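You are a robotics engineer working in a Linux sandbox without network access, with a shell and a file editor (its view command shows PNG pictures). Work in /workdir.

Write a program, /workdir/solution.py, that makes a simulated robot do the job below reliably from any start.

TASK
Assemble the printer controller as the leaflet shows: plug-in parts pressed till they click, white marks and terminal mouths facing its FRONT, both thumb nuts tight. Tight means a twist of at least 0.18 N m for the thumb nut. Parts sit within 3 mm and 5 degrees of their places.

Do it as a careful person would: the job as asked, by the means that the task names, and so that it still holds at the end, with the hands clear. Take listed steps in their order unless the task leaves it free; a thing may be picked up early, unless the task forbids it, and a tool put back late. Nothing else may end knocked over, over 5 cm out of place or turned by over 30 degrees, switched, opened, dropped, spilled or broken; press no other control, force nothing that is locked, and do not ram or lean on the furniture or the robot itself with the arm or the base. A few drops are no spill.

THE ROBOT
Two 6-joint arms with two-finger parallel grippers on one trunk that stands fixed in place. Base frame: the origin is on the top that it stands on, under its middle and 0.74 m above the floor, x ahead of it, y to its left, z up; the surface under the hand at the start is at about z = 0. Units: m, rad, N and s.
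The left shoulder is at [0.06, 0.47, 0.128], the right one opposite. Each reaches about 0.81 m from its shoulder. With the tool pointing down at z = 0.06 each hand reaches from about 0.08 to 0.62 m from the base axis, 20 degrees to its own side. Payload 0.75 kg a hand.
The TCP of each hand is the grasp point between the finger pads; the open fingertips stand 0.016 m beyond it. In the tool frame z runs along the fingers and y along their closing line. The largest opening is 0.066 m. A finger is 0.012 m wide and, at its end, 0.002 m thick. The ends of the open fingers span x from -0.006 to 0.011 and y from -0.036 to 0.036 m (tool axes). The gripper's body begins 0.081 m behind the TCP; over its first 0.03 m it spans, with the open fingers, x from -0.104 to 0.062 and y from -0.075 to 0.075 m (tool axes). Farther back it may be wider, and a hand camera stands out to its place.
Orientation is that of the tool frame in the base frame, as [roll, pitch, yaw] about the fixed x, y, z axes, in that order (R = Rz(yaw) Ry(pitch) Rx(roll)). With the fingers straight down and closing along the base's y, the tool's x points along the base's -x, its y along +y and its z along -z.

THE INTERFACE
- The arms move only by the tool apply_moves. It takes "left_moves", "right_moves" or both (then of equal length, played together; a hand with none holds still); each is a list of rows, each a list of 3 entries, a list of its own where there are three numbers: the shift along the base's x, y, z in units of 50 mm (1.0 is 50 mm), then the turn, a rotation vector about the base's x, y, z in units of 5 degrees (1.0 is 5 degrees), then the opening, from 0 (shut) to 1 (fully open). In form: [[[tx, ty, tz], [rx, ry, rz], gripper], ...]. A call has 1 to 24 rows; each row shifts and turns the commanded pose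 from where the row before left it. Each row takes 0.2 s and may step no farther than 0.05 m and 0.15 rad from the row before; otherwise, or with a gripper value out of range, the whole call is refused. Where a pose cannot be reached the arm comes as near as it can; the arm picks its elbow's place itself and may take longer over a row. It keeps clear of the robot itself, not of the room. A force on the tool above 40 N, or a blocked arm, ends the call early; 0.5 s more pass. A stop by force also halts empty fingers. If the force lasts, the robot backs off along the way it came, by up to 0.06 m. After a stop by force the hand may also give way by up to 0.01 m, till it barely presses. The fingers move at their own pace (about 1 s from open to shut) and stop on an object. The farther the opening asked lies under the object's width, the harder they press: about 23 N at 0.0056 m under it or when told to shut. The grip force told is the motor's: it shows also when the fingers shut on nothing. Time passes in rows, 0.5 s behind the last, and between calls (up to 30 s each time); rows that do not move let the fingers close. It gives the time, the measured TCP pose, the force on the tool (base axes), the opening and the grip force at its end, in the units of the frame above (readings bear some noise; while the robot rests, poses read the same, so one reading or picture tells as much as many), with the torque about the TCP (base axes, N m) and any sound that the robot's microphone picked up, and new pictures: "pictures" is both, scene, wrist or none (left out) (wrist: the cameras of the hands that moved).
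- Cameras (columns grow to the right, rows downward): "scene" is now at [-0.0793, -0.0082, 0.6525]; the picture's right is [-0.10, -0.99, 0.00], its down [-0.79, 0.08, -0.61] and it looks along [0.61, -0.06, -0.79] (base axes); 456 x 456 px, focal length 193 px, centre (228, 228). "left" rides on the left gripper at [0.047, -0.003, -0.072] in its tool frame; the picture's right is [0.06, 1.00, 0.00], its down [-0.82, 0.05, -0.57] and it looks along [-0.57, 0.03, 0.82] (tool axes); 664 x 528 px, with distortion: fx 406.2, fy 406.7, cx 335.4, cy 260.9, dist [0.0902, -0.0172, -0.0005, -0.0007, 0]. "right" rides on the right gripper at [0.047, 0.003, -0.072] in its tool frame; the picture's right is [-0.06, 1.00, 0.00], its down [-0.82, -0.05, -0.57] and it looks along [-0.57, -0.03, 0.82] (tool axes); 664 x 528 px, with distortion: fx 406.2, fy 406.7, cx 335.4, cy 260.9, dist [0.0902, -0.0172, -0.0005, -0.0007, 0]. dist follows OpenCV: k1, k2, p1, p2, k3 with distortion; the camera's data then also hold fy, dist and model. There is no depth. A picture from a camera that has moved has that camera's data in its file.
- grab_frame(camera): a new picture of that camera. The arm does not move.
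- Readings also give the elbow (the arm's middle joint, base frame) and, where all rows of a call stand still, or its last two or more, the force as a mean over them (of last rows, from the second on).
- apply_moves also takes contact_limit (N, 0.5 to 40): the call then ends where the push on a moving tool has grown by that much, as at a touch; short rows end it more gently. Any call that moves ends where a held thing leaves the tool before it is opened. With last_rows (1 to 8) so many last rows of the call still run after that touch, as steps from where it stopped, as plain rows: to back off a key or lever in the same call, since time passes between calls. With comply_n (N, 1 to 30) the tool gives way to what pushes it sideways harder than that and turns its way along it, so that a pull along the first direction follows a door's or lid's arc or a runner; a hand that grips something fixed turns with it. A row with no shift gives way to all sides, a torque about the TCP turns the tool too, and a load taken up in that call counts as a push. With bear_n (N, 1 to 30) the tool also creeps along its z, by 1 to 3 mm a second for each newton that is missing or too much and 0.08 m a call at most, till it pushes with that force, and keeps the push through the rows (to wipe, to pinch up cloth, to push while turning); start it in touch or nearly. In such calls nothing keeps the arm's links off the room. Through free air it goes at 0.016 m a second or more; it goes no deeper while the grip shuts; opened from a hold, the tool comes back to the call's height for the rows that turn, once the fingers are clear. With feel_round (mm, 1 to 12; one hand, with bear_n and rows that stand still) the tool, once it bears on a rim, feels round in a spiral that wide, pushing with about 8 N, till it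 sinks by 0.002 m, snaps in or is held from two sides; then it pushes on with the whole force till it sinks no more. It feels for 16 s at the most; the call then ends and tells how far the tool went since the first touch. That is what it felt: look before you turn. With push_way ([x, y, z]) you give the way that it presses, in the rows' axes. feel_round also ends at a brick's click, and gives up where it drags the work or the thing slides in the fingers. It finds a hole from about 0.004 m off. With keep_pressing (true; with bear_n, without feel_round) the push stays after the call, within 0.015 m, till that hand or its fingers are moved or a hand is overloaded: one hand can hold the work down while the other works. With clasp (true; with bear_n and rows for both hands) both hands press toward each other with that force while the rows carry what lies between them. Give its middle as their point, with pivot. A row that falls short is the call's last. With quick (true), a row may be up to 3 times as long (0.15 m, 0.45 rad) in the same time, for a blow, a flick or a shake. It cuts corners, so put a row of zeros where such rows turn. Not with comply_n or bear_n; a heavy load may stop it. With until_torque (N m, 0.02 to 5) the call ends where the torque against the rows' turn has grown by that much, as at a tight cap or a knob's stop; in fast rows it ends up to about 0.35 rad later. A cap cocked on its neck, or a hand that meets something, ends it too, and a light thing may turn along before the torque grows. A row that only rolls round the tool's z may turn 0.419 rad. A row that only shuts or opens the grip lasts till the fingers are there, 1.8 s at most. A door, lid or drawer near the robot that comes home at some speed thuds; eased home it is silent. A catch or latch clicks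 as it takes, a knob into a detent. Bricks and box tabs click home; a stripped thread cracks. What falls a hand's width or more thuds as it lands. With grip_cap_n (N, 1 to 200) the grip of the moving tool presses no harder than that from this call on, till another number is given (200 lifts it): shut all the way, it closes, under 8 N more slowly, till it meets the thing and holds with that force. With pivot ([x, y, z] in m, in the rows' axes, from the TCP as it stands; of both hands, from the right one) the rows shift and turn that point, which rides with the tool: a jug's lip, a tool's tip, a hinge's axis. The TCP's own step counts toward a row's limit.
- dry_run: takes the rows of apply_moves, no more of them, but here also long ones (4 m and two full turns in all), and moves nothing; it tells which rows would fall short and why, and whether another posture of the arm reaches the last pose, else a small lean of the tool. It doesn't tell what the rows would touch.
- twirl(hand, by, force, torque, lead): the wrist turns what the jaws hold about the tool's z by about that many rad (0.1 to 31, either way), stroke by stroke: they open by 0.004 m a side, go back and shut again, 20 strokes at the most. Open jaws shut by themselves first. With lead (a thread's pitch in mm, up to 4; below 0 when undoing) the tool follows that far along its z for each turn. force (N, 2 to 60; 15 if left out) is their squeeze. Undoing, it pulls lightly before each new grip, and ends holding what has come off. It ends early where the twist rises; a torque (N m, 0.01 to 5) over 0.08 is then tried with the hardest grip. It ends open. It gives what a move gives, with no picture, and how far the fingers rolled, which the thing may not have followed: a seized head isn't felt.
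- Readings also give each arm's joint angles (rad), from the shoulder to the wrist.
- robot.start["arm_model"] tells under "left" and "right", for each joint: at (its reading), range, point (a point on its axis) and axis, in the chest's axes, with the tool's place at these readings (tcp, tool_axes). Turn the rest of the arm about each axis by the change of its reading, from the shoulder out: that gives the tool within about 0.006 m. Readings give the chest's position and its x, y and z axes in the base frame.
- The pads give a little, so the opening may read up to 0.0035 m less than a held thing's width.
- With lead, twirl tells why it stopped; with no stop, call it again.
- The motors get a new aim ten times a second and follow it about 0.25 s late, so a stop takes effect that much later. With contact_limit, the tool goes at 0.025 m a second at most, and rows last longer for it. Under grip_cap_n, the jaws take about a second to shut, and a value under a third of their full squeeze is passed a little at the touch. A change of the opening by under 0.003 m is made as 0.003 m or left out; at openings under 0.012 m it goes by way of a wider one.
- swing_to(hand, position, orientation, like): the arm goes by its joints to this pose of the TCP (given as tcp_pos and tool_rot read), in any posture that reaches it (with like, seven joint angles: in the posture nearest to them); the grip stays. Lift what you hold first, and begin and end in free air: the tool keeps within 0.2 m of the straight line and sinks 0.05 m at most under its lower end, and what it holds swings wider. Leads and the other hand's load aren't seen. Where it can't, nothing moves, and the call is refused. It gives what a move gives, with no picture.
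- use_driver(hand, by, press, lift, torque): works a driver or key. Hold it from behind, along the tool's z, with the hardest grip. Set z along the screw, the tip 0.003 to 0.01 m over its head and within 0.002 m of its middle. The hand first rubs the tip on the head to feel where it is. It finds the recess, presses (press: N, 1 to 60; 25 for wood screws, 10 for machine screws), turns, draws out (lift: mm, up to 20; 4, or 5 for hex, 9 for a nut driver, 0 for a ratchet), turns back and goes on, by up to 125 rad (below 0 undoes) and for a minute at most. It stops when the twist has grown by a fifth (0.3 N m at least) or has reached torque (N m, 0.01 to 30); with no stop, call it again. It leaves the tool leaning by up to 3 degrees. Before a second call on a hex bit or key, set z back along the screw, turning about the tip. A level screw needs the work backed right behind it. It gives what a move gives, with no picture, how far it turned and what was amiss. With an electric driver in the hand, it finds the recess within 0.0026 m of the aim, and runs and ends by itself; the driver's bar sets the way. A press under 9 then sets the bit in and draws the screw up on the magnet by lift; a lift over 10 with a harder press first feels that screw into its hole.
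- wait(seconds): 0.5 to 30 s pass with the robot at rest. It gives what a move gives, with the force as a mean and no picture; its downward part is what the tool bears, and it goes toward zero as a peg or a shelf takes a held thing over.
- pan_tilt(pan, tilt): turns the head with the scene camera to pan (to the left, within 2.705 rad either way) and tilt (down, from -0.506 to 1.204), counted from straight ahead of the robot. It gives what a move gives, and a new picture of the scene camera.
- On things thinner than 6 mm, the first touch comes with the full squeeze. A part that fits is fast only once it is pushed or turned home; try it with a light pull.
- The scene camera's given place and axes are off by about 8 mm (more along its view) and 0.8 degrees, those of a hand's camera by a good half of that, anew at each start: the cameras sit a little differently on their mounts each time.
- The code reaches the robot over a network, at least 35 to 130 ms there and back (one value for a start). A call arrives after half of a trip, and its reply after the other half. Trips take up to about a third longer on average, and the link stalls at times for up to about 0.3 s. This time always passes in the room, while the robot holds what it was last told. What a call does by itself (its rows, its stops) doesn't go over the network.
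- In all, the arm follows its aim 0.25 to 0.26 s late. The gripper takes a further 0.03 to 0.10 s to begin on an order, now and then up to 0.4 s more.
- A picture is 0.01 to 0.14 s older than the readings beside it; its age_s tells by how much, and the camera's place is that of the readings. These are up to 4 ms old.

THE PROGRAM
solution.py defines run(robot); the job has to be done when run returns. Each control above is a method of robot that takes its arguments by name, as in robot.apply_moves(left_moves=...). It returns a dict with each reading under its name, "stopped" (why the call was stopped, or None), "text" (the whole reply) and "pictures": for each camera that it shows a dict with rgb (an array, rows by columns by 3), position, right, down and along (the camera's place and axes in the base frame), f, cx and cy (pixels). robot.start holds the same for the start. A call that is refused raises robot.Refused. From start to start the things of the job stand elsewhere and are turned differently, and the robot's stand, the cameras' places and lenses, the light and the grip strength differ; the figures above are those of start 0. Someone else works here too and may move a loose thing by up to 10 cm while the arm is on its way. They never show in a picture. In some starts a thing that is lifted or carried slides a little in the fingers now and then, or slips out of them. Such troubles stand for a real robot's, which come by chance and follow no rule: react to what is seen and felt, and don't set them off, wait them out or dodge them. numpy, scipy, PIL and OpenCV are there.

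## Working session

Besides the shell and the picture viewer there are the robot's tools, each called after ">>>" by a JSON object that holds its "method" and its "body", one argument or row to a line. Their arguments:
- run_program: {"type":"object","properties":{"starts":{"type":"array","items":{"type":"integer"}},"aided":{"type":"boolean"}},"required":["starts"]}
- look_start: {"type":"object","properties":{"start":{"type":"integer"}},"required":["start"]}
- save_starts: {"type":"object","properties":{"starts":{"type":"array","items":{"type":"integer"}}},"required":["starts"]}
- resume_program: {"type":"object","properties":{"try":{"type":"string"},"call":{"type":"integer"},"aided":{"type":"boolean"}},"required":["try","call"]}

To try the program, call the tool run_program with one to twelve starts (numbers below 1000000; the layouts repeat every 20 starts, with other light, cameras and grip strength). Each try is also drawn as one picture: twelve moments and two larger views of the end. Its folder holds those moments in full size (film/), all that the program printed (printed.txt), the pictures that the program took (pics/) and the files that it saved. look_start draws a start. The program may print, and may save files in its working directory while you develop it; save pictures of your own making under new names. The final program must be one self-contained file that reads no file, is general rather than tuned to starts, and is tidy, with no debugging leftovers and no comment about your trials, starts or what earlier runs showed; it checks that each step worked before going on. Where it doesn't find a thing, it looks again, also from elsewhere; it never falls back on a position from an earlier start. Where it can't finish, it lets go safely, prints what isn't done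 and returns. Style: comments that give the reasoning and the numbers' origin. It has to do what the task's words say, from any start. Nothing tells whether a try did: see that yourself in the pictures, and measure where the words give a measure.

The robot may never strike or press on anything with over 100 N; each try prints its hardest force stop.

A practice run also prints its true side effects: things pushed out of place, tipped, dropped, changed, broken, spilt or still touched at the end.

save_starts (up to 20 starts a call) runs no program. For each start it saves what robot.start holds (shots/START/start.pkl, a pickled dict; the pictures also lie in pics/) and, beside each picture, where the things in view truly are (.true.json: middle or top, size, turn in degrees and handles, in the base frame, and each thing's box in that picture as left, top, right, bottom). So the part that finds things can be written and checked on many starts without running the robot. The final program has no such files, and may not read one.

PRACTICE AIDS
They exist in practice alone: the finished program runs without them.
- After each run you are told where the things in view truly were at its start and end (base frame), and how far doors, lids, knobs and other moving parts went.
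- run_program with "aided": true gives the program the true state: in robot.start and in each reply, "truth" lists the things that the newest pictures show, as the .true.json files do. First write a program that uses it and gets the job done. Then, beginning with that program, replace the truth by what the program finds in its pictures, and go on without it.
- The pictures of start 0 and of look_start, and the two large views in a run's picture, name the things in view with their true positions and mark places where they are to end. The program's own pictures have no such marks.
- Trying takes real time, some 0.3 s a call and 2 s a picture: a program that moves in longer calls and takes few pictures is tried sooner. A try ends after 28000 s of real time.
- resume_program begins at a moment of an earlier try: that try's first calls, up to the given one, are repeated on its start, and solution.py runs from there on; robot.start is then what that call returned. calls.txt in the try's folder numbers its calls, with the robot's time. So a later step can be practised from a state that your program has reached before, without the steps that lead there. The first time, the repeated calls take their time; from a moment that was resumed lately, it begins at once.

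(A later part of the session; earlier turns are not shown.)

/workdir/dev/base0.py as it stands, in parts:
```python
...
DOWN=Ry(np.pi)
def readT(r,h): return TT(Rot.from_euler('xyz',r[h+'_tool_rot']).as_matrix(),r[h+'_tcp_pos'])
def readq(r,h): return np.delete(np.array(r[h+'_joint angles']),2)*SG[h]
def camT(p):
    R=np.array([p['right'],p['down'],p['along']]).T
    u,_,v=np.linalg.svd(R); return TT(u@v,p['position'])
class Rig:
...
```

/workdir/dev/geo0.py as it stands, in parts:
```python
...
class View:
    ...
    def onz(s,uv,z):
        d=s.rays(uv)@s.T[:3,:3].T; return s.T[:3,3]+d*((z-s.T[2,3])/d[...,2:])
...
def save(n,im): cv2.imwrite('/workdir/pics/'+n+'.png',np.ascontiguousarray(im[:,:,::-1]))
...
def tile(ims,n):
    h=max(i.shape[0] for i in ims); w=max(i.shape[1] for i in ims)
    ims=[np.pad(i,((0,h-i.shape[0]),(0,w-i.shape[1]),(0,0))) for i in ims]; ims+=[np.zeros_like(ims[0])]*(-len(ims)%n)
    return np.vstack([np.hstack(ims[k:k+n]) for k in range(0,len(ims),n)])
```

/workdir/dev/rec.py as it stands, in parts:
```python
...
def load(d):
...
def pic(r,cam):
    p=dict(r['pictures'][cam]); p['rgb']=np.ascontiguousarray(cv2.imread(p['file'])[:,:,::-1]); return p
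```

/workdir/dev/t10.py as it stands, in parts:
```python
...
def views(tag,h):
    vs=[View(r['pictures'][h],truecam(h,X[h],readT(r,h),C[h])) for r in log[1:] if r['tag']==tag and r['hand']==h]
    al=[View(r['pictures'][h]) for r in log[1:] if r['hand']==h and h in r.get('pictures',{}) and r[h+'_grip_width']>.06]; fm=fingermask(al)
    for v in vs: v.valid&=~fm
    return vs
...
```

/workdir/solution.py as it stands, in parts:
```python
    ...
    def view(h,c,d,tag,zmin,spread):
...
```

View /workdir/pics/a.png

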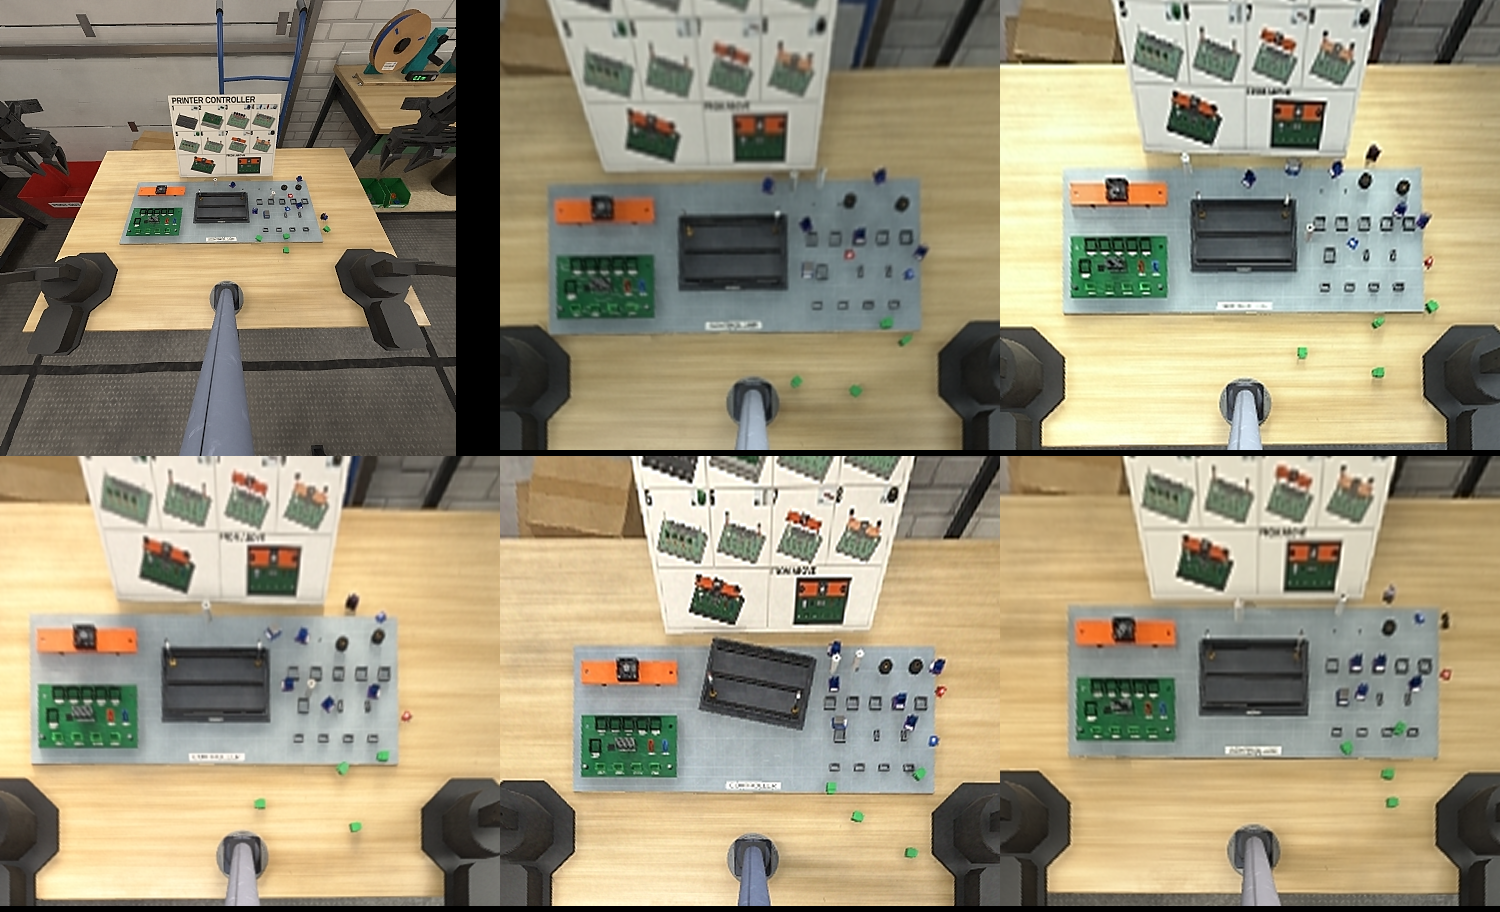

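```bash
mkdir -p /workdir/src; cd /workdir/src; cat > a_math.py <<'E'
import numpy as np
import cv2
from scipy.optimize import least_squares
from scipy.spatial.transform import Rotation

MM = 1e-3
DEG = np.pi / 180
X, Y, Z = np.eye(3)


# ------------------------------------------------------------------ poses
# A pose is a 4 x 4 matrix; most helpers also take stacks of them.

def rot(vector):
    vector = np.array(vector, float)
    return Rotation.from_rotvec(vector.reshape(-1, 3)).as_matrix().reshape(vector.shape + (3,))


def rotvec(R):
    return Rotation.from_matrix(np.array(R).reshape(-1, 3, 3)).as_rotvec().reshape(R.shape[:-1])


def about(axis, angle):
    return rot(np.multiply.outer(angle, axis))


def pose(R=np.eye(3), p=(0, 0, 0)):
    T = np.zeros(np.broadcast_shapes(np.shape(R)[:-2], np.shape(p)[:-1]) + (4, 4))
    T[..., :3, :3], T[..., :3, 3], T[..., 3, 3] = R, p, 1
    return T


def inv(T):
    Rt = np.swapaxes(T[..., :3, :3], -1, -2)
    return pose(Rt, -(Rt @ T[..., :3, 3:])[..., 0])


def app(T, points):
    return np.asarray(points) @ np.swapaxes(T[..., :3, :3], -1, -2) + (
        T[:3, 3] if T.ndim == 2 else T[..., None, :3, 3])


def shifted(T, by):
    return pose(p=by) @ T


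def flat(x, y, z, yaw):
    return pose(about(Z, yaw), (x, y, z))


def yaw_of(T):
    return np.arctan2(T[1, 0], T[0, 0])


def norm(v):
    return np.linalg.norm(v, axis=-1)


def unit(v):
    return v / np.maximum(norm(v), 1e-12)[..., None]


def angle(a, b):
    return np.arccos(np.clip(np.sum(unit(a) * unit(b), -1), -1, 1))


def turn_onto(a, b):
    """The smallest rotation that takes direction a to direction b."""
    return rot(unit(np.cross(a, b) + 1e-9 * X) * angle(a, b)[..., None])


def blend(A, B, shares):
    """Poses on the straight way from A to B."""
    shares = np.asarray(shares, float)[:, None]
    turn = rotvec(B[:3, :3] @ A[:3, :3].T)
    return pose(rot(shares * turn) @ A[:3, :3], A[:3, 3] + shares * (B[:3, 3] - A[:3, 3]))


# ------------------------------------------------------------- kinematics
# Both arms are the same chain, Rz Ry Ry Rz Ry Rz; lengths and ranges are
# those of robot.start["arm_model"].
SHOULDER = {"left": np.array([.06, .47, .128]), "right": np.array([.06, -.47, .128])}
UPPER_ARM, FOREARM, HAND = np.array([.05955, 0, .3]), .3, .1998
Q_MIN = np.array([-3.054, -1.815, .035, -3.054, -1.832, -3.054])
Q_MAX = np.array([3.054, 1.221, 3.106, 3.054, 2.199, 3.054])
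DOWN = about(Y, np.pi)


def chain(side, q):
    """Tool pose, joint axes and a point on each axis."""
    R, axes = np.eye(3), []
    frames = []
    for j, axis in enumerate((Z, Y, Y, Z, Y, Z)):
        R = R @ about(axis, q[..., j])
        frames.append(R)
        axes.append(R @ axis)
    elbow = SHOULDER[side] + frames[1] @ UPPER_ARM
    wrist = elbow + FOREARM * axes[3]
    points = np.broadcast_arrays(SHOULDER[side], SHOULDER[side], elbow, wrist, wrist, wrist)
    return pose(R, wrist + HAND * axes[5]), np.stack(axes, -2), np.stack(points, -2)


def fk(side, q):
    return chain(side, q)[0]


def jacobian(side, q):
    T, axes, points = chain(side, q)
    return np.vstack([np.cross(axes, T[:3, 3] - points).T, axes.T])


def ik(side, T):
    """Joint angles with the elbow up and the wrist bent down; beyond reach the arm is straight."""
    w = T[..., :3, 3] - HAND * T[..., :3, 2] - SHOULDER[side]
    upper, crank = norm(UPPER_ARM), np.arctan2(UPPER_ARM[0], UPPER_ARM[2])
    cos = (norm(w) ** 2 - upper ** 2 - FOREARM ** 2) / (2 * upper * FOREARM)
    bend = np.arccos(np.clip(cos, -1, 1))
    q1 = np.arctan2(w[..., 1], w[..., 0])
    lift = np.arctan2(norm(w[..., :2]), w[..., 2]) - np.arctan2(
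        FOREARM * np.sin(bend), upper + FOREARM * np.cos(bend))
    W = about(Y, -lift - bend) @ about(Z, -q1) @ T[..., :3, :3]
    return np.stack([q1, lift - crank, bend + crank, np.arctan2(W[..., 1, 2], W[..., 0, 2]),
                     np.arccos(np.clip(W[..., 2, 2], -1, 1)),
                     np.arctan2(W[..., 2, 1], -W[..., 2, 0])], -1)
E
cd /workdir/dev; cat > c1.py <<'E'
from geo0 import *
from rec import *
import sys
np.set_printoptions(precision=2,suppress=True,linewidth=200)
S=[]
for s in (2,4,5,6,8,10,13,16,18,19):
    L=load(f'009_start{s}'); kit=[t for r in L for t in r.get('truth',[]) if 'kit' in t['name']][0]['centre']; out=[]
    for r in L:
        for h in ('left','right'):
            if r['tag'] in('survey','close') and h in r['pictures']:
                v=View(pic(r,h)); uv=np.mgrid[20:640:4,20:170:4].reshape(2,-1).T; uv=np.vstack([uv,np.mgrid[230:420:4,170:500:4].reshape(2,-1).T]); P=v.onz(uv,.009)-kit; c=v.img[uv[:,1],uv[:,0]]
                mat=(abs(P[:,0])<.12)&(abs(P[:,1])<.34)&(P[:,1]<-.14); wood=((abs(P[:,0])>.19)|(abs(P[:,1])>.4))&(P[:,0]<.17)&(P[:,0]>-.4)&(abs(P[:,1])<.5)
                m=np.median(c[mat],0) if mat.sum()>500 else np.full(3,np.nan); w=np.median(c[wood],0) if wood.sum()>500 else np.full(3,np.nan)
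                if h=='right': out.append(np.r_[m,w,v.img.mean()])
                if r['tag']=='close' and mat.sum()>500: S.append((v.img[uv[:,1],uv[:,0]]/m).astype(np.float32)); 
    A=np.array(out); m=A[:,:3]; w=A[:,3:6]
    print(s,'mat',np.nanmedian(m,0),'G range',np.nanmin(m[:,1]),np.nanmax(m[:,1]),'chroma sd',np.nanstd(np.log(m/m[:,1:2]),0),'wood/mat',np.nanmedian(w/m,0),np.nanstd(w/m,0),'mean',A[:,6].mean(),A[:,6].std())
S=np.vstack(S)*[.80,.93,1.0]; pickle.dump(S,open('/tmp/S.pkl','wb'))
E
python3 c1.py 2>/dev/null
```

```text
2 mat [141.45 153.74 156.49] G range 127.56472778320312 180.92868041992188 chroma sd [0.01 0.   0.  ] wood/mat [1.54 1.27 0.93] [0.14 0.12 0.1 ] mean 110.56329616970486 14.078794451533222
4 mat [141.41 151.65 147.63] G range 135.19190979003906 172.98611450195312 chroma sd [0.   0.   0.01] wood/mat [1.43 1.16 0.83] [0.12 0.1  0.12] mean 107.97891590207122 9.178314125400222
5 mat [155.65 165.06 166.41] G range 143.16758728027344 195.8353271484375 chroma sd [0.01 0.   0.01] wood/mat [1.46 1.19 0.9 ] [0.19 0.17 0.14] mean 117.72872087432117 14.107160583205415
6 mat [165.75 174.64 165.9 ] G range 149.48500061035156 196.7695770263672 chroma sd [0.01 0.   0.  ] wood/mat [1.27 1.05 0.78] [0.09 0.08 0.07] mean 113.10792299596275 14.052558339265014
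```

```bash
cd /workdir/dev; sed -i "s/kit=\[t for r in L for t in r.get('truth',\[\]) if 'kit' in t\['name'\]\]\[0\]\['centre'\]/kit=np.array([t for r in L for t in r.get('truth',[]) if 'main' in t['name']][0]['centre'])+[.062,-.25,0]/; s/:4,20:170:4/:2,20:170:2/; s/420:4,170:500:4/420:2,170:500:2/" c1.py; python3 c1.py 2>/dev/null; python3 - <<'E'
import pickle,numpy as np,cv2
S=pickle.load(open('/tmp/S.pkl','rb')); print(S.shape)
r,g,b=S.T; I=S.mean(1)
ims=[]
for lo,hi in ((0,.3),(.3,.6),(.6,3)):
    m=(I>lo)&(I<=hi); t=S[m].sum(1)+.05
    u=(S[m,0]-S[m,1])/t; v=(S[m,2]-(S[m,0]+S[m,1])/2)/t
    U=np.clip((u+.6)/1.3*500,0,499).astype(int); V=np.clip((.7-v)/1.3*500,0,499).astype(int); k=V*500+U
    n=np.bincount(k,minlength=250000); col=np.stack([np.bincount(k,S[m,j]/S[m].max(1),250000) for j in range(3)],1)/np.maximum(n,1)[:,None]
    im=(col*np.clip(np.log1p(n)/4,0,1)[:,None]*255).reshape(500,500,3).astype(np.uint8).copy()
    for a in np.arange(-.6,.7,.1):
        p=int((a+.6)/1.3*500); im[::5,min(p,499)]=90; cv2.putText(im,'%.1f'%a,(p,495),0,.35,(255,255,255)); p=int((.7-a)/1.3*500); im[min(p,499),::5]=90; cv2.putText(im,'%.1f'%a,(0,p),0,.35,(255,255,255))
    ims.append(im)
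cv2.imwrite('/workdir/pics/a.png',np.hstack(ims)[:,:,::-1])
E
```

```text
2 mat [141.49 152.86 155.66] G range 104.96533966064453 180.8944091796875 chroma sd [0.01 0.   0.01] wood/mat [1.54 1.27 0.93] [0.13 0.11 0.1 ] mean 110.56329616970486 14.078794451533222
4 mat [141.   150.36 147.05] G range 123.96830749511719 173.24777221679688 chroma sd [0.   0.   0.01] wood/mat [1.43 1.17 0.84] [0.13 0.11 0.12] mean 107.97891590207122 9.178314125400222
5 mat [154.8  163.48 163.01] G range 118.86209869384766 196.2420196533203 chroma sd [0.01 0.   0.01] wood/mat [1.46 1.2  0.9 ] [0.17 0.16 0.13] mean 117.72872087432117 14.107160583205415
6 mat [166.56 175.25 166.33] G range 149.490234375 197.23089599609375 chroma sd [0.01 0.   0.  ] wood/mat [1.3  1.06 0.79] [0.09 0.1  0.08] mean 113.10792299596275 14.052558339265014
8 mat [183.41 191.56 192.71] G range 148.8182830810547 219.6795654296875 chroma sd [0.01 0.   0.01] wood/mat [1.29 1.12 0.84] [0.11 0.1  0.08] mean 136.93297837420207 14.423254550058273
10 mat [144.31 151.   145.17] G range 121.1141357421875 174.57666015625 chroma sd [0.03 0.   0.02] wood/mat [1.39 1.14 0.83] [0.2  0.14 0.13] mean 104.14184783225836 7.499239023600383
13 mat [151.84 156.86 157.22] G range 120.4798583984375 176.33116149902344 chroma sd [0.01 0.   0.01] wood/mat [1.4  1.12 0.81] [0.22 0.18 0.12] mean 108.67579520620951 11.603153529840364
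16 mat [122.53 139.63 144.67] G range 107.13553619384766 162.4372100830078 chroma sd [0.01 0.   0.  ] wood/mat [1.38 1.11 0.81] [0.15 0.13 0.11] mean 94.23236882409384 10.763562870341792
18 mat [147.05 158.6  155.38] G range 122.55643463134766 173.0074005126953 chroma sd [0.01 0.   0.01] wood/mat [1.45 1.19 0.9 ] [0.18 0.14 0.12] mean 110.1660230809992 8.85566098377993
19 mat [158.97 171.11 183.31] G range 118.79979705810547 192.24273681640625 chroma sd [0.01 0.   0.01] wood/mat [1.37 1.13 0.85] [0.24 0.21 0.16] mean 120.2982335645099 11.146791103450717
(10042650, 3)
```

View /workdir/pics/a.png

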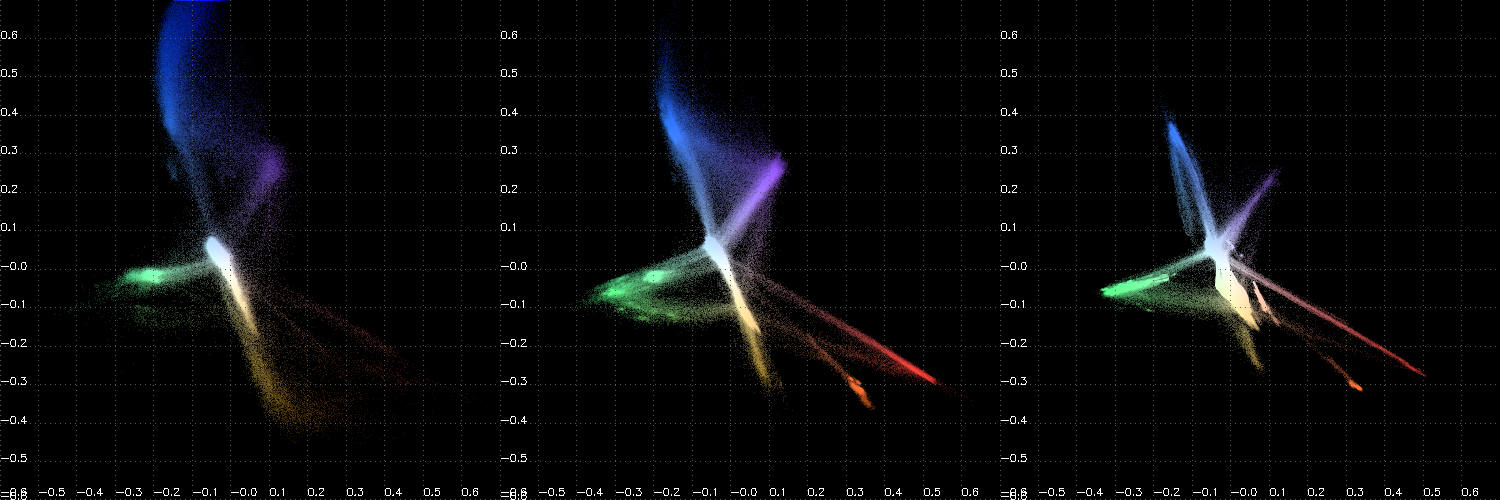

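```bash
cd /workdir/dev; python3 - <<'E'
from geo0 import *
from rec import *
ims=[]
for s in (6,18):
    L=load(f'009_start{s}'); ims.append(pickle.load(open(f'../shots/{s}/start.pkl','rb'))['pictures']['right']['rgb'])
    rs=[r for r in L if 'right' in r['pictures']]
    ims+=[pic(rs[k],'right')['rgb'] for k in (0,1,6,8)]
save('a',tile([cv2.resize(i,None,fx=.45,fy=.45,interpolation=cv2.INTER_AREA) for i in ims],5))
E
```

```text
(no output)
```

View /workdir/pics/a.png

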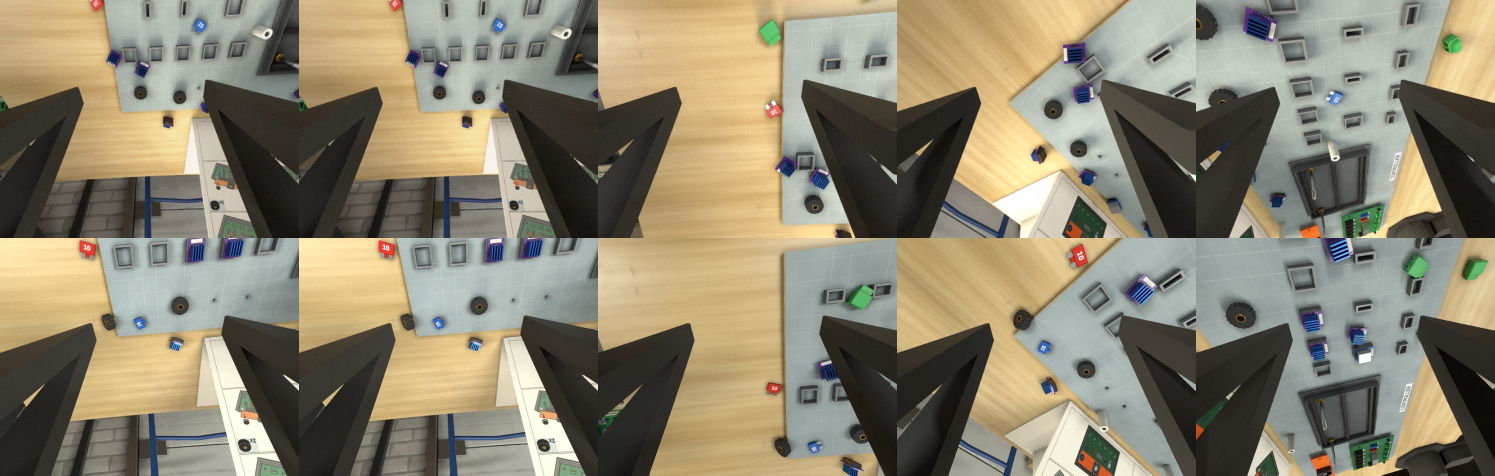

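```bash
cd /workdir/src; cat > b_solid.py <<'E'


# ----------------------------------------------------------------- solids
# Every thing is a union of convex pieces, each of one material. Pieces are
# given in mm as a lower and an upper outline, both anticlockwise.
ANY, BLUE, PURPLE, GREEN, RED, BRASS, DARK, WHITE, GREY, HIDDEN = range(10)


def loft(lower, upper, material, smooth=False):
    return np.array(lower, float), np.array(upper, float), material, smooth


def outline(x0, x1, y0, y1, z):
    return [(x0, y0, z), (x1, y0, z), (x1, y1, z), (x0, y1, z)]


def oblong(x, y, wide, deep, z):
    return outline(x - wide / 2, x + wide / 2, y - deep / 2, y + deep / 2, z)


def block(x, y, wide, deep, z0, z1, material):
    return loft(oblong(x, y, wide, deep, z0), oblong(x, y, wide, deep, z1), material)


def rod(x, y, width, z0, z1, material, top=None, sides=16):
    a = np.arange(sides) * 2 * np.pi / sides
    rings = [np.c_[x + r * np.cos(a), y + r * np.sin(a), np.full(sides, z)]
             for r, z in ((width * .505, z0), ((top or width) * .505, z1))]
    return loft(*rings, material, smooth=sides > 8)


def walls(x, y, wide, deep, thick, z0, z1, material):
    return ([block(x + s * (wide - thick) / 2, y, thick, deep, z0, z1, material) for s in (-1, 1)]
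            + [block(x, y + s * (deep - thick) / 2, wide, thick, z0, z1, material) for s in (-1, 1)])


def moved(pieces, T, material=None):
    return [(app(T, lo * MM) / MM, app(T, hi * MM) / MM, m if material is None else material, smooth)
            for lo, hi, m, smooth in pieces]


class Solid:
    """Pieces made ready for ray casting and for comparing their edges with a picture."""

    def __init__(self, pieces, step=1.0):
        self.pieces = pieces
        normals, anchors, materials, ends, sides, soft, rows = [], [], [], [], [], [], []
        for lo, hi, material, smooth in pieces:
            n, first = len(lo), len(materials)
            k, lo_next, hi_next = first + np.arange(n), np.roll(lo, -1, 0), np.roll(hi, -1, 0)
            up = np.cross(lo[1] - lo[0], lo[2] - lo[1])
            normals += [np.cross(lo_next - lo, hi - lo), [-up, up]]
            anchors += [lo, [lo[0], hi[0]]]
            materials += [material] * (n + 2)
            rows.append(first + np.minimum(np.arange(18), n + 1))
            ends += [np.stack(pair, 1) for pair in ((lo, lo_next), (hi, hi_next), (lo, hi))]
            sides += [np.c_[k, np.full(n, first + n)], np.c_[k, np.full(n, first + n + 1)],
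                      np.c_[k, np.roll(k, 1)]]
            soft += [False] * 2 * n + [smooth] * n
        self.normals = unit(np.vstack(normals))
        self.offsets = np.sum(self.normals * np.vstack(anchors), 1) * MM
        self.materials = np.array(materials + [ANY])      # face -1 is the background
        self.faces_of = np.array(rows)
        self.corners = np.vstack([np.vstack(p[:2]) for p in pieces]) * MM
        self.starts = np.cumsum([0] + [2 * len(p[0]) for p in pieces[:-1]])
        self.middle = (self.corners.min(0) + self.corners.max(0)) / 2
        self.radius = norm(self.corners - self.middle).max()
        ends, sides = np.vstack(ends) * MM, np.vstack(sides)
        along = ends[:, 1] - ends[:, 0]
        counts = np.round(norm(along) / (step * MM)).astype(int) * (self.materials[sides[:, 0]] != HIDDEN)
        self.edge = np.repeat(np.arange(len(ends)), counts)
        self.share = np.concatenate([(np.arange(c) + .5) / max(c, 1) for c in counts])
        self.ends = ends
        self.points = ends[self.edge, 0] + along[self.edge] * self.share[:, None]
        self.tangents = unit(along)[self.edge]
        self.sides, self.soft = sides[self.edge], np.array(soft)[self.edge]

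    def gaps(self, M):
        """Below zero for the faces that look toward the camera; M is solid to camera."""
        gap = self.offsets + self.normals @ M[:3, :3].T @ M[:3, 3]
        return np.where(abs(gap) < 1e-7, 1e-7, gap)

    def cast(self, M, rays):
        """Depth and face where each ray (x, y, 1) first meets the solid.

        Along a ray the inverse depth of a plane is linear in x and y; a convex
        piece is entered at its farthest front plane, if no back plane is nearer.
        """
        gap = self.gaps(M)
        planes = (self.normals @ M[:3, :3].T / gap[:, None]).astype(np.float32)
        corners = app(M, self.corners)
        spread = (corners[:, :2] / np.maximum(corners[:, 2:], 1e-4)).astype(np.float32)
        lo, hi = np.minimum.reduceat(spread, self.starts), np.maximum.reduceat(spread, self.starts)
        x, y = rays[:, 0].astype(np.float32), rays[:, 1].astype(np.float32)
        piece, ray = np.nonzero((x >= lo[:, :1]) & (x <= hi[:, :1]) & (y >= lo[:, 1:]) & (y <= hi[:, 1:]))
        faces = self.faces_of[piece]
        near = planes[faces, 0] * x[ray, None] + planes[faces, 1] * y[ray, None] + planes[faces, 2]
        front = gap[faces] < 0
        entries = np.where(front, near, np.float32(np.inf))
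        which, entry = entries.argmin(1), entries.min(1)
        hit = np.flatnonzero((entry > np.where(front, np.float32(0), near).max(1)) & np.isfinite(entry))
        hit = hit[np.argsort(entry[hit])]
        nearness, face = np.full(len(x), 1e-3), np.full(len(x), -1)
        nearness[ray[hit]], face[ray[hit]] = entry[hit], faces[hit, which[hit]]
        return 1 / nearness, face

    def edges(self, view, M):
        """The edge points that show: index, normal in the picture, material on either side."""
        front = (self.gaps(M) < 0)[self.sides]
        i = np.flatnonzero(np.where(self.soft, front[:, 0] != front[:, 1], front.any(1)))
        P = app(M, self.points[i])
        keep = view.shows(P)
        i, P = i[keep], P[keep]
        px = view.project(P)
        normal = unit(view.project(P + 1e-4 * self.tangents[i] @ M[:3, :3].T) - px)[:, ::-1] * [1, -1]
        depth, face = self.cast(M, view.rays(np.vstack([px, px - normal, px + normal])))
        depth, face = depth.reshape(3, -1), face.reshape(3, -1)[1:]
        material = self.materials[face]
        flush = (np.sum(self.normals[face[0]] * self.normals[face[1]], 1) > .9) & (
            abs(depth[1] - depth[2]) < .012 * depth[1])
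        unseen = (material[0] == material[1]) & (flush | (face < 0).all(0)) | (material == HIDDEN).any(0)
        keep = (depth[0] > P[:, 2] - .3 * MM) & ~unseen
        return i[keep], normal[keep], material[:, keep]
E
cat > d_view.py <<'E'


# --------------------------------------------------------------- pictures

def ramp(value, lo, hi):
    return np.clip((value - lo) / (hi - lo), 0, 1)


def likeness(colours):
    """How well each colour fits each material, from 0 to 1, along a new last axis.

    Colours are in units of the kit board's own colour, which takes out the
    camera's cast and gain. Shading then changes only the brightness, and glare
    or blur only the saturation, so the coloured materials go by their hue.
    """
    r, g, b = np.moveaxis(colours, -1, 0)
    light = (r + g + b) / 3
    u, v = (r - g) / (3 * light + .12), (b - (r + g) / 2) / (3 * light + .12)
    strength, hue = np.hypot(u, v), np.arctan2(v, u) / DEG

    def tint(middle, half, least):
        off = abs((hue - middle + 180) % 360 - 180)
        return ramp(strength, .5 * least, 1.4 * least) * ramp(off, half + 7, half - 7)

    plain = ramp(strength, .2, .1)
    nothing = np.zeros_like(light)
    return np.stack([nothing, tint(108, 24, .14), tint(54, 28, .11), tint(205, 38, .1), tint(-33, 18, .26),
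                     tint(-64, 14, .22), plain * ramp(light, .75, .35),
                     ramp(strength, .12, .06) * ramp(light, .9, 1.3), ramp(strength, .1, .04), nothing], -1)


class View:
    """An undistorted picture with the camera's pose and the pixels that nothing hides."""
    lens_maps = {}

    def __init__(self, picture, T, white=(160, 160, 160)):
        self.T, self.white = T, np.float32(white)
        self.f = np.array([picture["f"], picture.get("fy", picture["f"])])
        self.c = np.array([picture["cx"], picture["cy"]])
        rgb = np.ascontiguousarray(picture["rgb"][..., :3])
        self.size = np.array(rgb.shape[1::-1])
        lens = (*self.f, *self.c, *picture.get("dist", (0, 0, 0, 0)))
        if lens not in self.lens_maps:
            K = np.array([[lens[0], 0, lens[2]], [0, lens[1], lens[3]], [0, 0, 1]])
            self.lens_maps[lens] = cv2.initUndistortRectifyMap(
                K, np.array(lens[4:], float), None, K, rgb.shape[1::-1], cv2.CV_32FC2)[0]
        source = self.lens_maps[lens]
        self.rgb = cv2.GaussianBlur(cv2.remap(rgb, source, None, cv2.INTER_CUBIC), (0, 0), .6)
        self.free = ((source > 4) & (source < self.size - 5)).all(2).astype(np.uint8)

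    def project(self, P):
        return P[..., :2] / np.maximum(P[..., 2:], 1e-4) * self.f + self.c

    def pixels(self, world_points):
        return self.project(app(inv(self.T), world_points))

    def rays(self, px):
        return np.concatenate([(px - self.c) / self.f, np.ones(px.shape[:-1] + (1,))], -1)

    def on_level(self, px, z):
        way = self.rays(px) @ self.T[:3, :3].T
        return self.T[:3, 3] + way * (z - self.T[2, 3]) / np.minimum(way[..., 2:], -.05)

    def is_free(self, px):
        u, v = np.moveaxis(np.clip(px + .5, 0, self.size - 1).astype(int), -1, 0)
        return self.free[v, u] > 0

    def shows(self, P):
        return (P[..., 2] > .015) & self.is_free(self.project(P))

    def colours(self, px):
        count = px[..., 0].size
        grid = np.resize(np.float32(px).reshape(-1, 2), (count // 1024 + 1, 1024, 2))
        found = cv2.remap(self.rgb, grid, None, cv2.INTER_LINEAR).reshape(-1, 3)[:count]
        return found.reshape(px.shape[:-1] + (3,)) / self.white

    def cover(self, pieces, M, margin=3):
        """Mask of the pixels that these pieces cover, with a margin in pixels."""
        mask = np.zeros_like(self.free)
        for lo, hi, _, _ in pieces:
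            P = app(M, np.vstack([lo, hi]) * MM)
            ahead = P[:, 2] > .01
            if ahead.any():
                a, b = P[ahead][:, None], P[~ahead][None]
                cuts = a + (b - a) * ((a[..., 2:] - .01) / (a[..., 2:] - b[..., 2:]))
                px = self.project(np.vstack([P[ahead], cuts.reshape(-1, 3)]))
                cv2.fillConvexPoly(mask, cv2.convexHull(np.int32(np.round(px))), 1)
        return cv2.dilate(mask, cv2.getStructuringElement(cv2.MORPH_ELLIPSE, (2 * margin + 1,) * 2))

    def hide(self, pieces, M, margin=3):
        self.free = self.free & (1 - self.cover(pieces, M, margin))


def seek_edges(view, px, normal, material, reach):
    """How far along its normal each expected edge lies in the picture, and how sure that is.

    Of the steps in colour within reach, the one is taken whose two sides look
    most like the materials that belong there. Otherwise the close edges of a
    socket's wall or of a fin would all settle on the same strong step.
    """
    steps = np.arange(-reach - 3, reach + 4)
    line = px[:, None] + steps[None, :, None] * normal[:, None]
    colours, rows = view.colours(line), np.arange(len(px))
    fits = likeness(colours)
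    before, after = fits[rows, :, material[0]], fits[rows, :, material[1]]
    lead = before - after
    lead = (lead[:, :-5] + lead[:, 1:-4] - lead[:, 4:-1] - lead[:, 5:])[:, :-1] / 2
    crease = (material[0] == material[1]) & (material[0] != ANY) & (material[0] < DARK)
    gate = np.where(crease[:, None], .5 * np.minimum(before[:, 1:-5], after[:, 5:-1]), 0)
    return steps, colours, lead, gate
E
python3 - <<'E'
s=open('/workdir/src/d_view.py').read()
i=s.index("    steps = np.arange(-reach - 3")
s=s[:i]+'''    steps = np.arange(-reach - 2, reach + 3)
    line = px[:, None] + steps[None, :, None] * normal[:, None]
    colours, rows = view.colours(line), np.arange(len(px))
    fits = likeness(colours)
    first, second = fits[rows, :, material[0]], fits[rows, :, material[1]]
    lead = first - second
    gate = .15 + (lead[:, :-4] + lead[:, 1:-3] - lead[:, 3:-1] - lead[:, 4:]) / 2
    crease = (material[0] == material[1]) & (material[0] != ANY) & (material[0] < DARK)
    gate[crease] = .4 * np.minimum(first[crease, :-4], first[crease, 4:])
    slope = norm(colours[:, 2:] - colours[:, :-2]) / 2
    left, middle, right = slope[:, :-2], slope[:, 1:-1], slope[:, 2:]
    merit = (middle >= left) * (middle > right) * view.is_free(line[:, 2:-2]) * np.sqrt(middle) * gate
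    best = (merit * np.exp(-(steps[2:-2] / reach) ** 2)).argmax(1)
    left, middle, right, merit = (a[rows, best] for a in (left, middle, right, merit))
    fine = np.clip(.5 * (left - right) / np.minimum(left - 2 * middle + right, -1e-6), -.5, .5)
    return best - reach + fine, ramp(middle, .015, .06) * ramp(merit, 0, .1)


def nudge(T, step, pivot):
    """T shifted by step[:3] and turned by step[3:] about the pivot."""
    R = rot(step[3:])
    return pose(R, pivot - R @ pivot + step[:3]) @ T


def gap_between(T, T0, pivot):
    """The step that nudges T0 into T."""
    D = T @ inv(T0)
    return np.concatenate([(D[..., :3, :3] @ pivot[..., None])[..., 0] + D[..., :3, 3] - pivot,
                           rotvec(D[..., :3, :3])], -1)


class Fit:
    """The pose at which a solid's edges lie on those of one or more pictures.

    leeway tells how far (m, rad) it may well be from the first guess; it holds
    the pose in the ways that the pictures leave open. T is the result, agreed
    the share of edge points found within a pixel and count their number, and
    firmness the information on a nudge about pivot.
    """

    def __init__(self, solid, views, T, reaches=(6, 4, 3, 2), leeway=(.01, .3), pivot=None):
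        self.T, self.agreed, self.count = T, 0., 0
        self.pivot = app(T, solid.middle) if pivot is None else pivot
        self.firmness = np.zeros((6, 6))
        hold = np.repeat(leeway, 6 // len(leeway)) ** -2.
        for reach in reaches:
            found = [self.match(solid, view, reach) for view in views]
            found = [f for f in found if f is not None]
            if not found:
                return
            for scale in (.5, .33, .25):
                misses, J, sure = (np.concatenate(a) for a in zip(*(self.misses(*f) for f in found)))
                # Neighbouring points share their errors: each counts like a miss of 2 pixels.
                weight = sure / (1 + (misses / max(.7, scale * reach)) ** 2) ** 2 / 4
                self.firmness = J.T @ (J * weight[:, None])
                pull = J.T @ (weight * misses) - hold * gap_between(self.T, T, self.pivot)
                self.T = nudge(self.T, np.linalg.solve(self.firmness + np.diag(hold), pull), self.pivot)
            self.count = len(misses)
            self.agreed = np.mean((abs(misses) < 1) & (sure > .2))

    def match(self, solid, view, reach):
        M = inv(view.T) @ self.T
        i, normal, material = solid.edges(view, M)
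        if len(i) < 8:
            return None
        px = view.project(app(M, solid.points[i]))
        off, sure = seek_edges(view, px, normal, material, reach)
        return view, solid.points[i], normal, px + off[:, None] * normal, sure

    def misses(self, view, points, normal, target, sure):
        world = app(self.T, points)
        P = app(inv(view.T), world)
        slope = normal * view.f / P[:, 2:]
        slope = np.c_[slope, -np.sum(slope * P[:, :2], 1) / P[:, 2]] @ view.T[:3, :3].T
        return (np.sum((target - view.project(P)) * normal, 1),
                np.c_[slope, np.cross(world - self.pivot, slope)], sure)
'''
open('/workdir/src/d_view.py','w').write(s)
E
cat > c_models.py <<'E'


# ----------------------------------------------------------------- models
# The sizes (mm) were measured on the parts themselves. Frames: x to the right
# and y to the back as seen from the FRONT, z up.
KIT_TOP = 9 * MM
POCKETS = ([(155 + 46 * k, 30, 23, 25) for k in range(5)] + [(175, -35, 22, 28)]
           + [(x, -35, 9, 21) for x in (250, 305)] + [(165 + 50 * k, -100, 20, 14) for k in range(4)])
KIT = [block(0, 0, 740, 300, -9, 0, GREY)] + [
    wall for pocket in POCKETS for wall in walls(*pocket, 2, 0, 9, GREY)]


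def chassis(P):
    return ([block(0, 0, 216, 148, 0, P['t'], DARK)] + walls(0, 0, P['w'], P['d'], P['wt'], P['t'], P['h'], DARK)
            + [block(0, k * P['r'], P['rl'], P['rw'], P['t'], P['rh'], DARK) for k in (-1, 0, 1)]
            + [piece for x in (-84, 84) for piece in (
                rod(x, 40, P['hd'], P['t'], P['hh'], BRASS, sides=6), rod(x, 40, P['sd'], P['hh'], P['sh'], GREY))])
PC = dict(t=6, w=200, d=132, wt=3, h=16.5, r=54.6, rl=186, rw=7, rh=13.5, hd=13, hh=13, sd=5.8, sh=64)


def board(P):
    p = [block(0, 0, 192, 124, -2, 0, GREEN)]
    for k in range(5):
        x = (k - 2) * 27
        p += walls(x, 42, P['dw'], P['dd'], P['dt'], 0, P['dh'], DARK) + [block(x, P['my'], P['mw'], P['md'], 0, .05, WHITE)]
    p += walls(-66, -2, P['nw'], P['nd'], P['dt'], 0, P['dh'], DARK) + [block(-66, P['nmy'], P['mw'], P['md'], 0, .05, WHITE)]
    p += walls(46, -2, P['fw'], P['fd'], P['ft'], 0, P['fh'], RED) + walls(74, -2, P['fw'], P['fd'], P['ft'], 0, P['fh'], BLUE)
    for k in range(4):
        p += walls((k - 1.5) * 36, -44, P['tw'], P['td'], P['tt'], 0, P['th'], GREEN)
    p += [block(P['cx'], P['cy'], P['cw'], P['cw'], 0, P['ch'], DARK)]
    for s in (-1, 1):
        p += [rod(s * 84, 40, P['hd'], 0, .05, GREY), rod(s * 84, P['ky'], P['kd'], 0, P['kh'], DARK)]
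    p += [block(0, P['sy'], 8 * P['sp'] + P['st'], P['sd'], 0, P['sb'], GREY)]
    return p + [block((k - 4) * P['sp'], P['sy'], P['st'], P['sd'], P['sb'], P['sh'], GREY) for k in range(9)]
PB = dict(dw=22, dd=24, dt=2, dh=7, my=28.3, mw=14.3, md=3.4, nw=21, nd=27, nmy=-17.2, fw=8, fd=20, ft=1.5, fh=7.5,
          tw=19, td=13, tt=1.5, th=7.5, cx=-35, cy=-3, cw=14.4, ch=.5, hd=7.5, ky=-44, kd=6.8, kh=9.3, sy=-3, sp=4.15, st=1.4, sd=18, sb=5, sh=22)


def bridge(P):
    return [block(0, 0, 192, 44, 0, P['t'], RED), block(0, 0, P['fw'], P['fw'], P['t'], P['fh'], DARK),
            rod(0, 0, P['cd'], P['t'], P['fh'] + .05, GREY)] + [rod(x, 0, P['hd'], 0, P['t'] + .05, GREY) for x in (-84, 84)]
PF = dict(t=4, fw=40, fh=16, cd=13.5, hd=7.5)


def fingers(P, width):
    one = [loft(outline(P['xa2'], P['xb2'], width / 2 + P['yi'], width / 2 + P['t1'], -42),
                outline(P['xa'], P['xb'], width / 2 + P['y0'], width / 2 + P['t0'], P['zt']), DARK)]
    a = np.arange(16) * np.pi / 8
    ring = np.c_[P['bx'] + P['br'] * np.cos(a), np.zeros(16), P['bz'] - P['br'] * np.sin(a)]
    one += [loft(ring + [0, width / 2 + P['by'], 0], ring + [0, width / 2 + 60, 0], HIDDEN, True)]
    return one + [(lo[::-1] * [1, -1, 1], hi[::-1] * [1, -1, 1], m, s) for lo, hi, m, s in one]
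PG = dict(xa2=-26, xb2=25, yi=3.5, t1=35, xa=-2, xb=7, y0=0, t0=2, zt=15.5, bx=21, bz=-39, br=10, by=3)
E
cat > /workdir/dev/lib.py <<'E'
import os; os.environ['OMP_NUM_THREADS']=os.environ['OPENBLAS_NUM_THREADS']='1'
import glob, pickle, time, sys
for _f in sorted(glob.glob('/workdir/src/*.py')): exec(compile(open(_f).read(),_f,'exec'))
from rec import load, pic
np.set_printoptions(precision=2,suppress=True,linewidth=200)
def save(n,im): cv2.imwrite('/workdir/pics/'+n+'.png',np.ascontiguousarray(im[:,:,::-1]))
def tile(ims,n):
    h=max(i.shape[0] for i in ims); w=max(i.shape[1] for i in ims)
    ims=[np.pad(i,((0,h-i.shape[0]),(0,w-i.shape[1]),(0,0))) for i in ims]; ims+=[np.zeros_like(ims[0])]*(-len(ims)%n)
    return np.vstack([np.hstack(ims[k:k+n]) for k in range(0,len(ims),n)])
def readT(r,h): return pose(Rotation.from_euler('xyz',r[h+'_tool_rot']).as_matrix(),r[h+'_tcp_pos'])
def camT(p):
    u,_,v=np.linalg.svd(np.array([p['right'],p['down'],p['along']]).T); return pose(u@v,p['position'])
def draw(v,items=(),k=1,gamma=.75,im=None,at=None,half=60):
    "items: (solid,T world); at: crop round this world point"
    o=np.zeros(2); src=v.rgb
    if at is not None:
        o=np.clip(np.round(v.pixels(at)),0,v.size)-half; src=np.pad(src,((half,half),(half,half),(0,0)))[int(o[1])+half:int(o[1])+3*half,int(o[0])+half:int(o[0])+3*half]
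    im=cv2.resize((255*(src/255.)**gamma).astype(np.uint8),None,fx=k,fy=k,interpolation=cv2.INTER_CUBIC)
    for S,T in items:
        M=inv(v.T)@T; i,n,m=S.edges(v,M)
        for u in (v.project(app(M,S.points[i]))-o+.5)*k-.5: cv2.circle(im,(int(round(u[0])),int(round(u[1]))),0,(255,255,0),-1)
    return im
def fitcad(make,P,free,sets,reaches=(4,3,3,2,2),step=1.,leeway=(.002,.05),prior=1.):
    "sets: [views,T,args]; poses free, shape shared"
    P=dict(P); nf=len(free)
    for reach in reaches:
        H=np.eye(nf)/prior**2; g=np.zeros(nf); ag=[]; cache={}
        for st in sets:
            A=[];Bm=[];W=[];E=[]; vs,T,args=st[:3]; lw=st[3] if len(st)>3 else leeway
            f=Fit.__new__(Fit); f.T=T; f.pivot=None; pairs=[]
            for v,a in zip(vs,args or [()]*len(vs)):
                if a not in cache:
                    S=Solid(make(P,*a),step); d=[]
                    for k in free:
                        e=(Solid(make({**P,k:P[k]+.01},*a),1e3).ends-S.ends)/.01; d.append(e[S.edge,0]*(1-S.share[:,None])+e[S.edge,1]*S.share[:,None])
                    cache[a]=S,np.array(d).reshape(nf,-1,3)
                S,d=cache[a]
                if f.pivot is None: f.pivot=app(T,S.middle)
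                M=inv(v.T)@T; i,n,m=S.edges(v,M)
                if len(i)<8: continue
                px=v.project(app(M,S.points[i])); off,sure=seek_edges(v,px,n,m,reach); e,J,_=f.misses(v,S.points[i],n,px+off[:,None]*n,sure)
                A.append(J); Bm.append(np.einsum('ni,kni->nk',J[:,:3]@T[:3,:3],d[:,i])); W.append(sure/(1+(e/max(.7,.4*reach))**2)**2/4); E.append(e)
            if not A: continue
            A,Bm,W,E=map(np.concatenate,(A,Bm,W,E)); Ai=np.linalg.inv(A.T@(A*W[:,None])+np.diag(np.repeat(lw,6//len(lw))**-2.)); C=A.T@(Bm*W[:,None]); b=A.T@(W*E)
            H+=Bm.T@(Bm*W[:,None])-C.T@Ai@C; g+=Bm.T@(W*E)-C.T@Ai@b; ag.append((st,Ai,C,b,f.pivot,np.mean((abs(E)<1)&(W>.02))))
        dx=np.linalg.solve(H,g)
        for k,a in zip(free,dx): P[k]+=a
        for st,Ai,C,b,pv,_ in ag: st[1]=nudge(st[1],Ai@(b-C@dx),pv)
    sd=np.sqrt(np.diag(np.linalg.inv(H)))
    print(', '.join('%s=%.2f(%.2f)'%(k,P[k],s) for k,s in zip(free,sd))); print('agreed',np.round([a[-1] for a in ag],2)[:30])
    return P
E
cd /workdir/dev; cat > f1.py <<'E'
from lib import *
sets=[]; C={}
for s in (2,4,5,6,8,10,13,16,18,19):
    L=load(f'009_start{s}')
    for h in ('left','right'):
        Cs=np.array([inv(readT(r,h))@camT(r['pictures'][h]) for r in L if h in r['pictures']])
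        c=pose(Rotation.from_matrix(Cs[:,:3,:3]).mean().as_matrix(),Cs[:,:3,3].mean(0))
        if s<6: print(s,h,c[:3,3]*1e3,Cs[:,:3,3].std(0)*1e3,rotvec(c[:3,:3])/DEG)
        rs=[r for r in L if r['tag']=='fingers' and h in r['pictures']]
        sets.append([[View(pic(r,h),c) for r in rs],np.eye(4),[(round(r[h+'_grip_width']/MM,1),) for r in rs],(.004,.01)])
for st in sets:
    S=Solid(fingers(PG,*st[2][0])); st[1]=Fit(S,st[0][:1],st[1],(30,20,12,8),(.005,.01)).T
free=['xa2','xb2','yi','t1','xa','xb','t0','zt']
P=fitcad(fingers,PG,free,sets,(8,6,4,4,3,3,2),prior=2)
print(np.array([gap_between(st[1],np.eye(4),np.zeros(3))*np.repeat([1e3,1/DEG],3) for st in sets]))
st=sets[3]; save('a',tile([draw(v,[(Solid(fingers(P,*a),.3),st[1])],gamma=.5) for v,a in zip(st[0],st[2])][::2],2))
E
python3 f1.py
```

```text
2 left [ 46.82  -3.47 -71.45] [0.4  0.21 0.22] [-28.09 -26.46  83.64]
2 right [ 48.37   2.94 -71.36] [0.2  0.18 0.15] [-26.87 -28.54  90.21]
4 left [ 47.81  -2.33 -71.41] [0.3  0.25 0.21] [-28.02 -26.5   83.56]
4 right [ 47.61   2.84 -71.83] [0.18 0.16 0.18] [-26.83 -28.5   90.17]
5 left [ 47.77  -2.13 -71.36] [0.27 0.18 0.23] [-28.08 -26.46  83.61]
5 right [ 47.55   2.82 -71.85] [0.16 0.17 0.16] [-26.86 -28.53  90.19]
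xa2=-24.72(0.68), xb2=23.90(0.67), yi=3.70(0.04), t1=35.62(0.19), xa=-1.04(0.69), xb=5.92(0.71), t0=-7.99(0.54), zt=21.48(0.80)
agreed [0.2  0.1  0.15 0.19 0.14 0.31 0.32 0.27 0.24 0.08 0.11 0.19 0.15 0.21 0.25 0.35 0.25 0.17 0.26 0.13]
[[-1.83  1.67  1.88 -0.63 -2.16  0.21]
 [ 2.7  -0.11  1.81 -3.11  2.26  2.38]
 [-0.98 -2.07  4.64 -1.53 -2.42 -0.51]
 [-4.27  4.21  4.45  1.43 -2.88  0.4 ]
 [ 6.57  0.52 -2.21 -3.61 -0.89 -1.44]
 [ 3.7  -3.56 -4.93  2.32 -1.18  0.58]
 [ 2.35  1.32 -6.63 -2.07 -1.4  -0.52]
 [ 0.5  -4.25  1.08  2.46 -1.52  0.54]
 [-6.76  1.61  1.83 -0.08 -3.93  0.82]
 [ 2.96  2.46  1.69 -4.33  3.16  1.98]
 [-1.2   2.51  6.19 -1.29 -4.27 -1.56]
 [ 3.28 -0.99 -1.44  0.71 -0.93 -0.5 ]
 [ 0.92  5.19  4.94 -2.45 -1.07  0.07]
 [ 1.83  0.43 -5.43  0.8  -1.76 -0.04]
 [ 3.69  0.62 -0.09  3.04  0.33 -0.04]
 [ 5.14 -0.18 -6.91 -2.76 -1.53 -1.36]
 [-0.99  4.34  7.18 -2.1  -1.37 -0.52]
 [ 1.92  2.83 -1.74 -3.22 -0.38 -0.49]
 [ 2.28  4.9   3.37 -2.33 -1.   -0.33]
 [-0.17 -0.61  0.17  0.7  -2.25 -2.03]]
```

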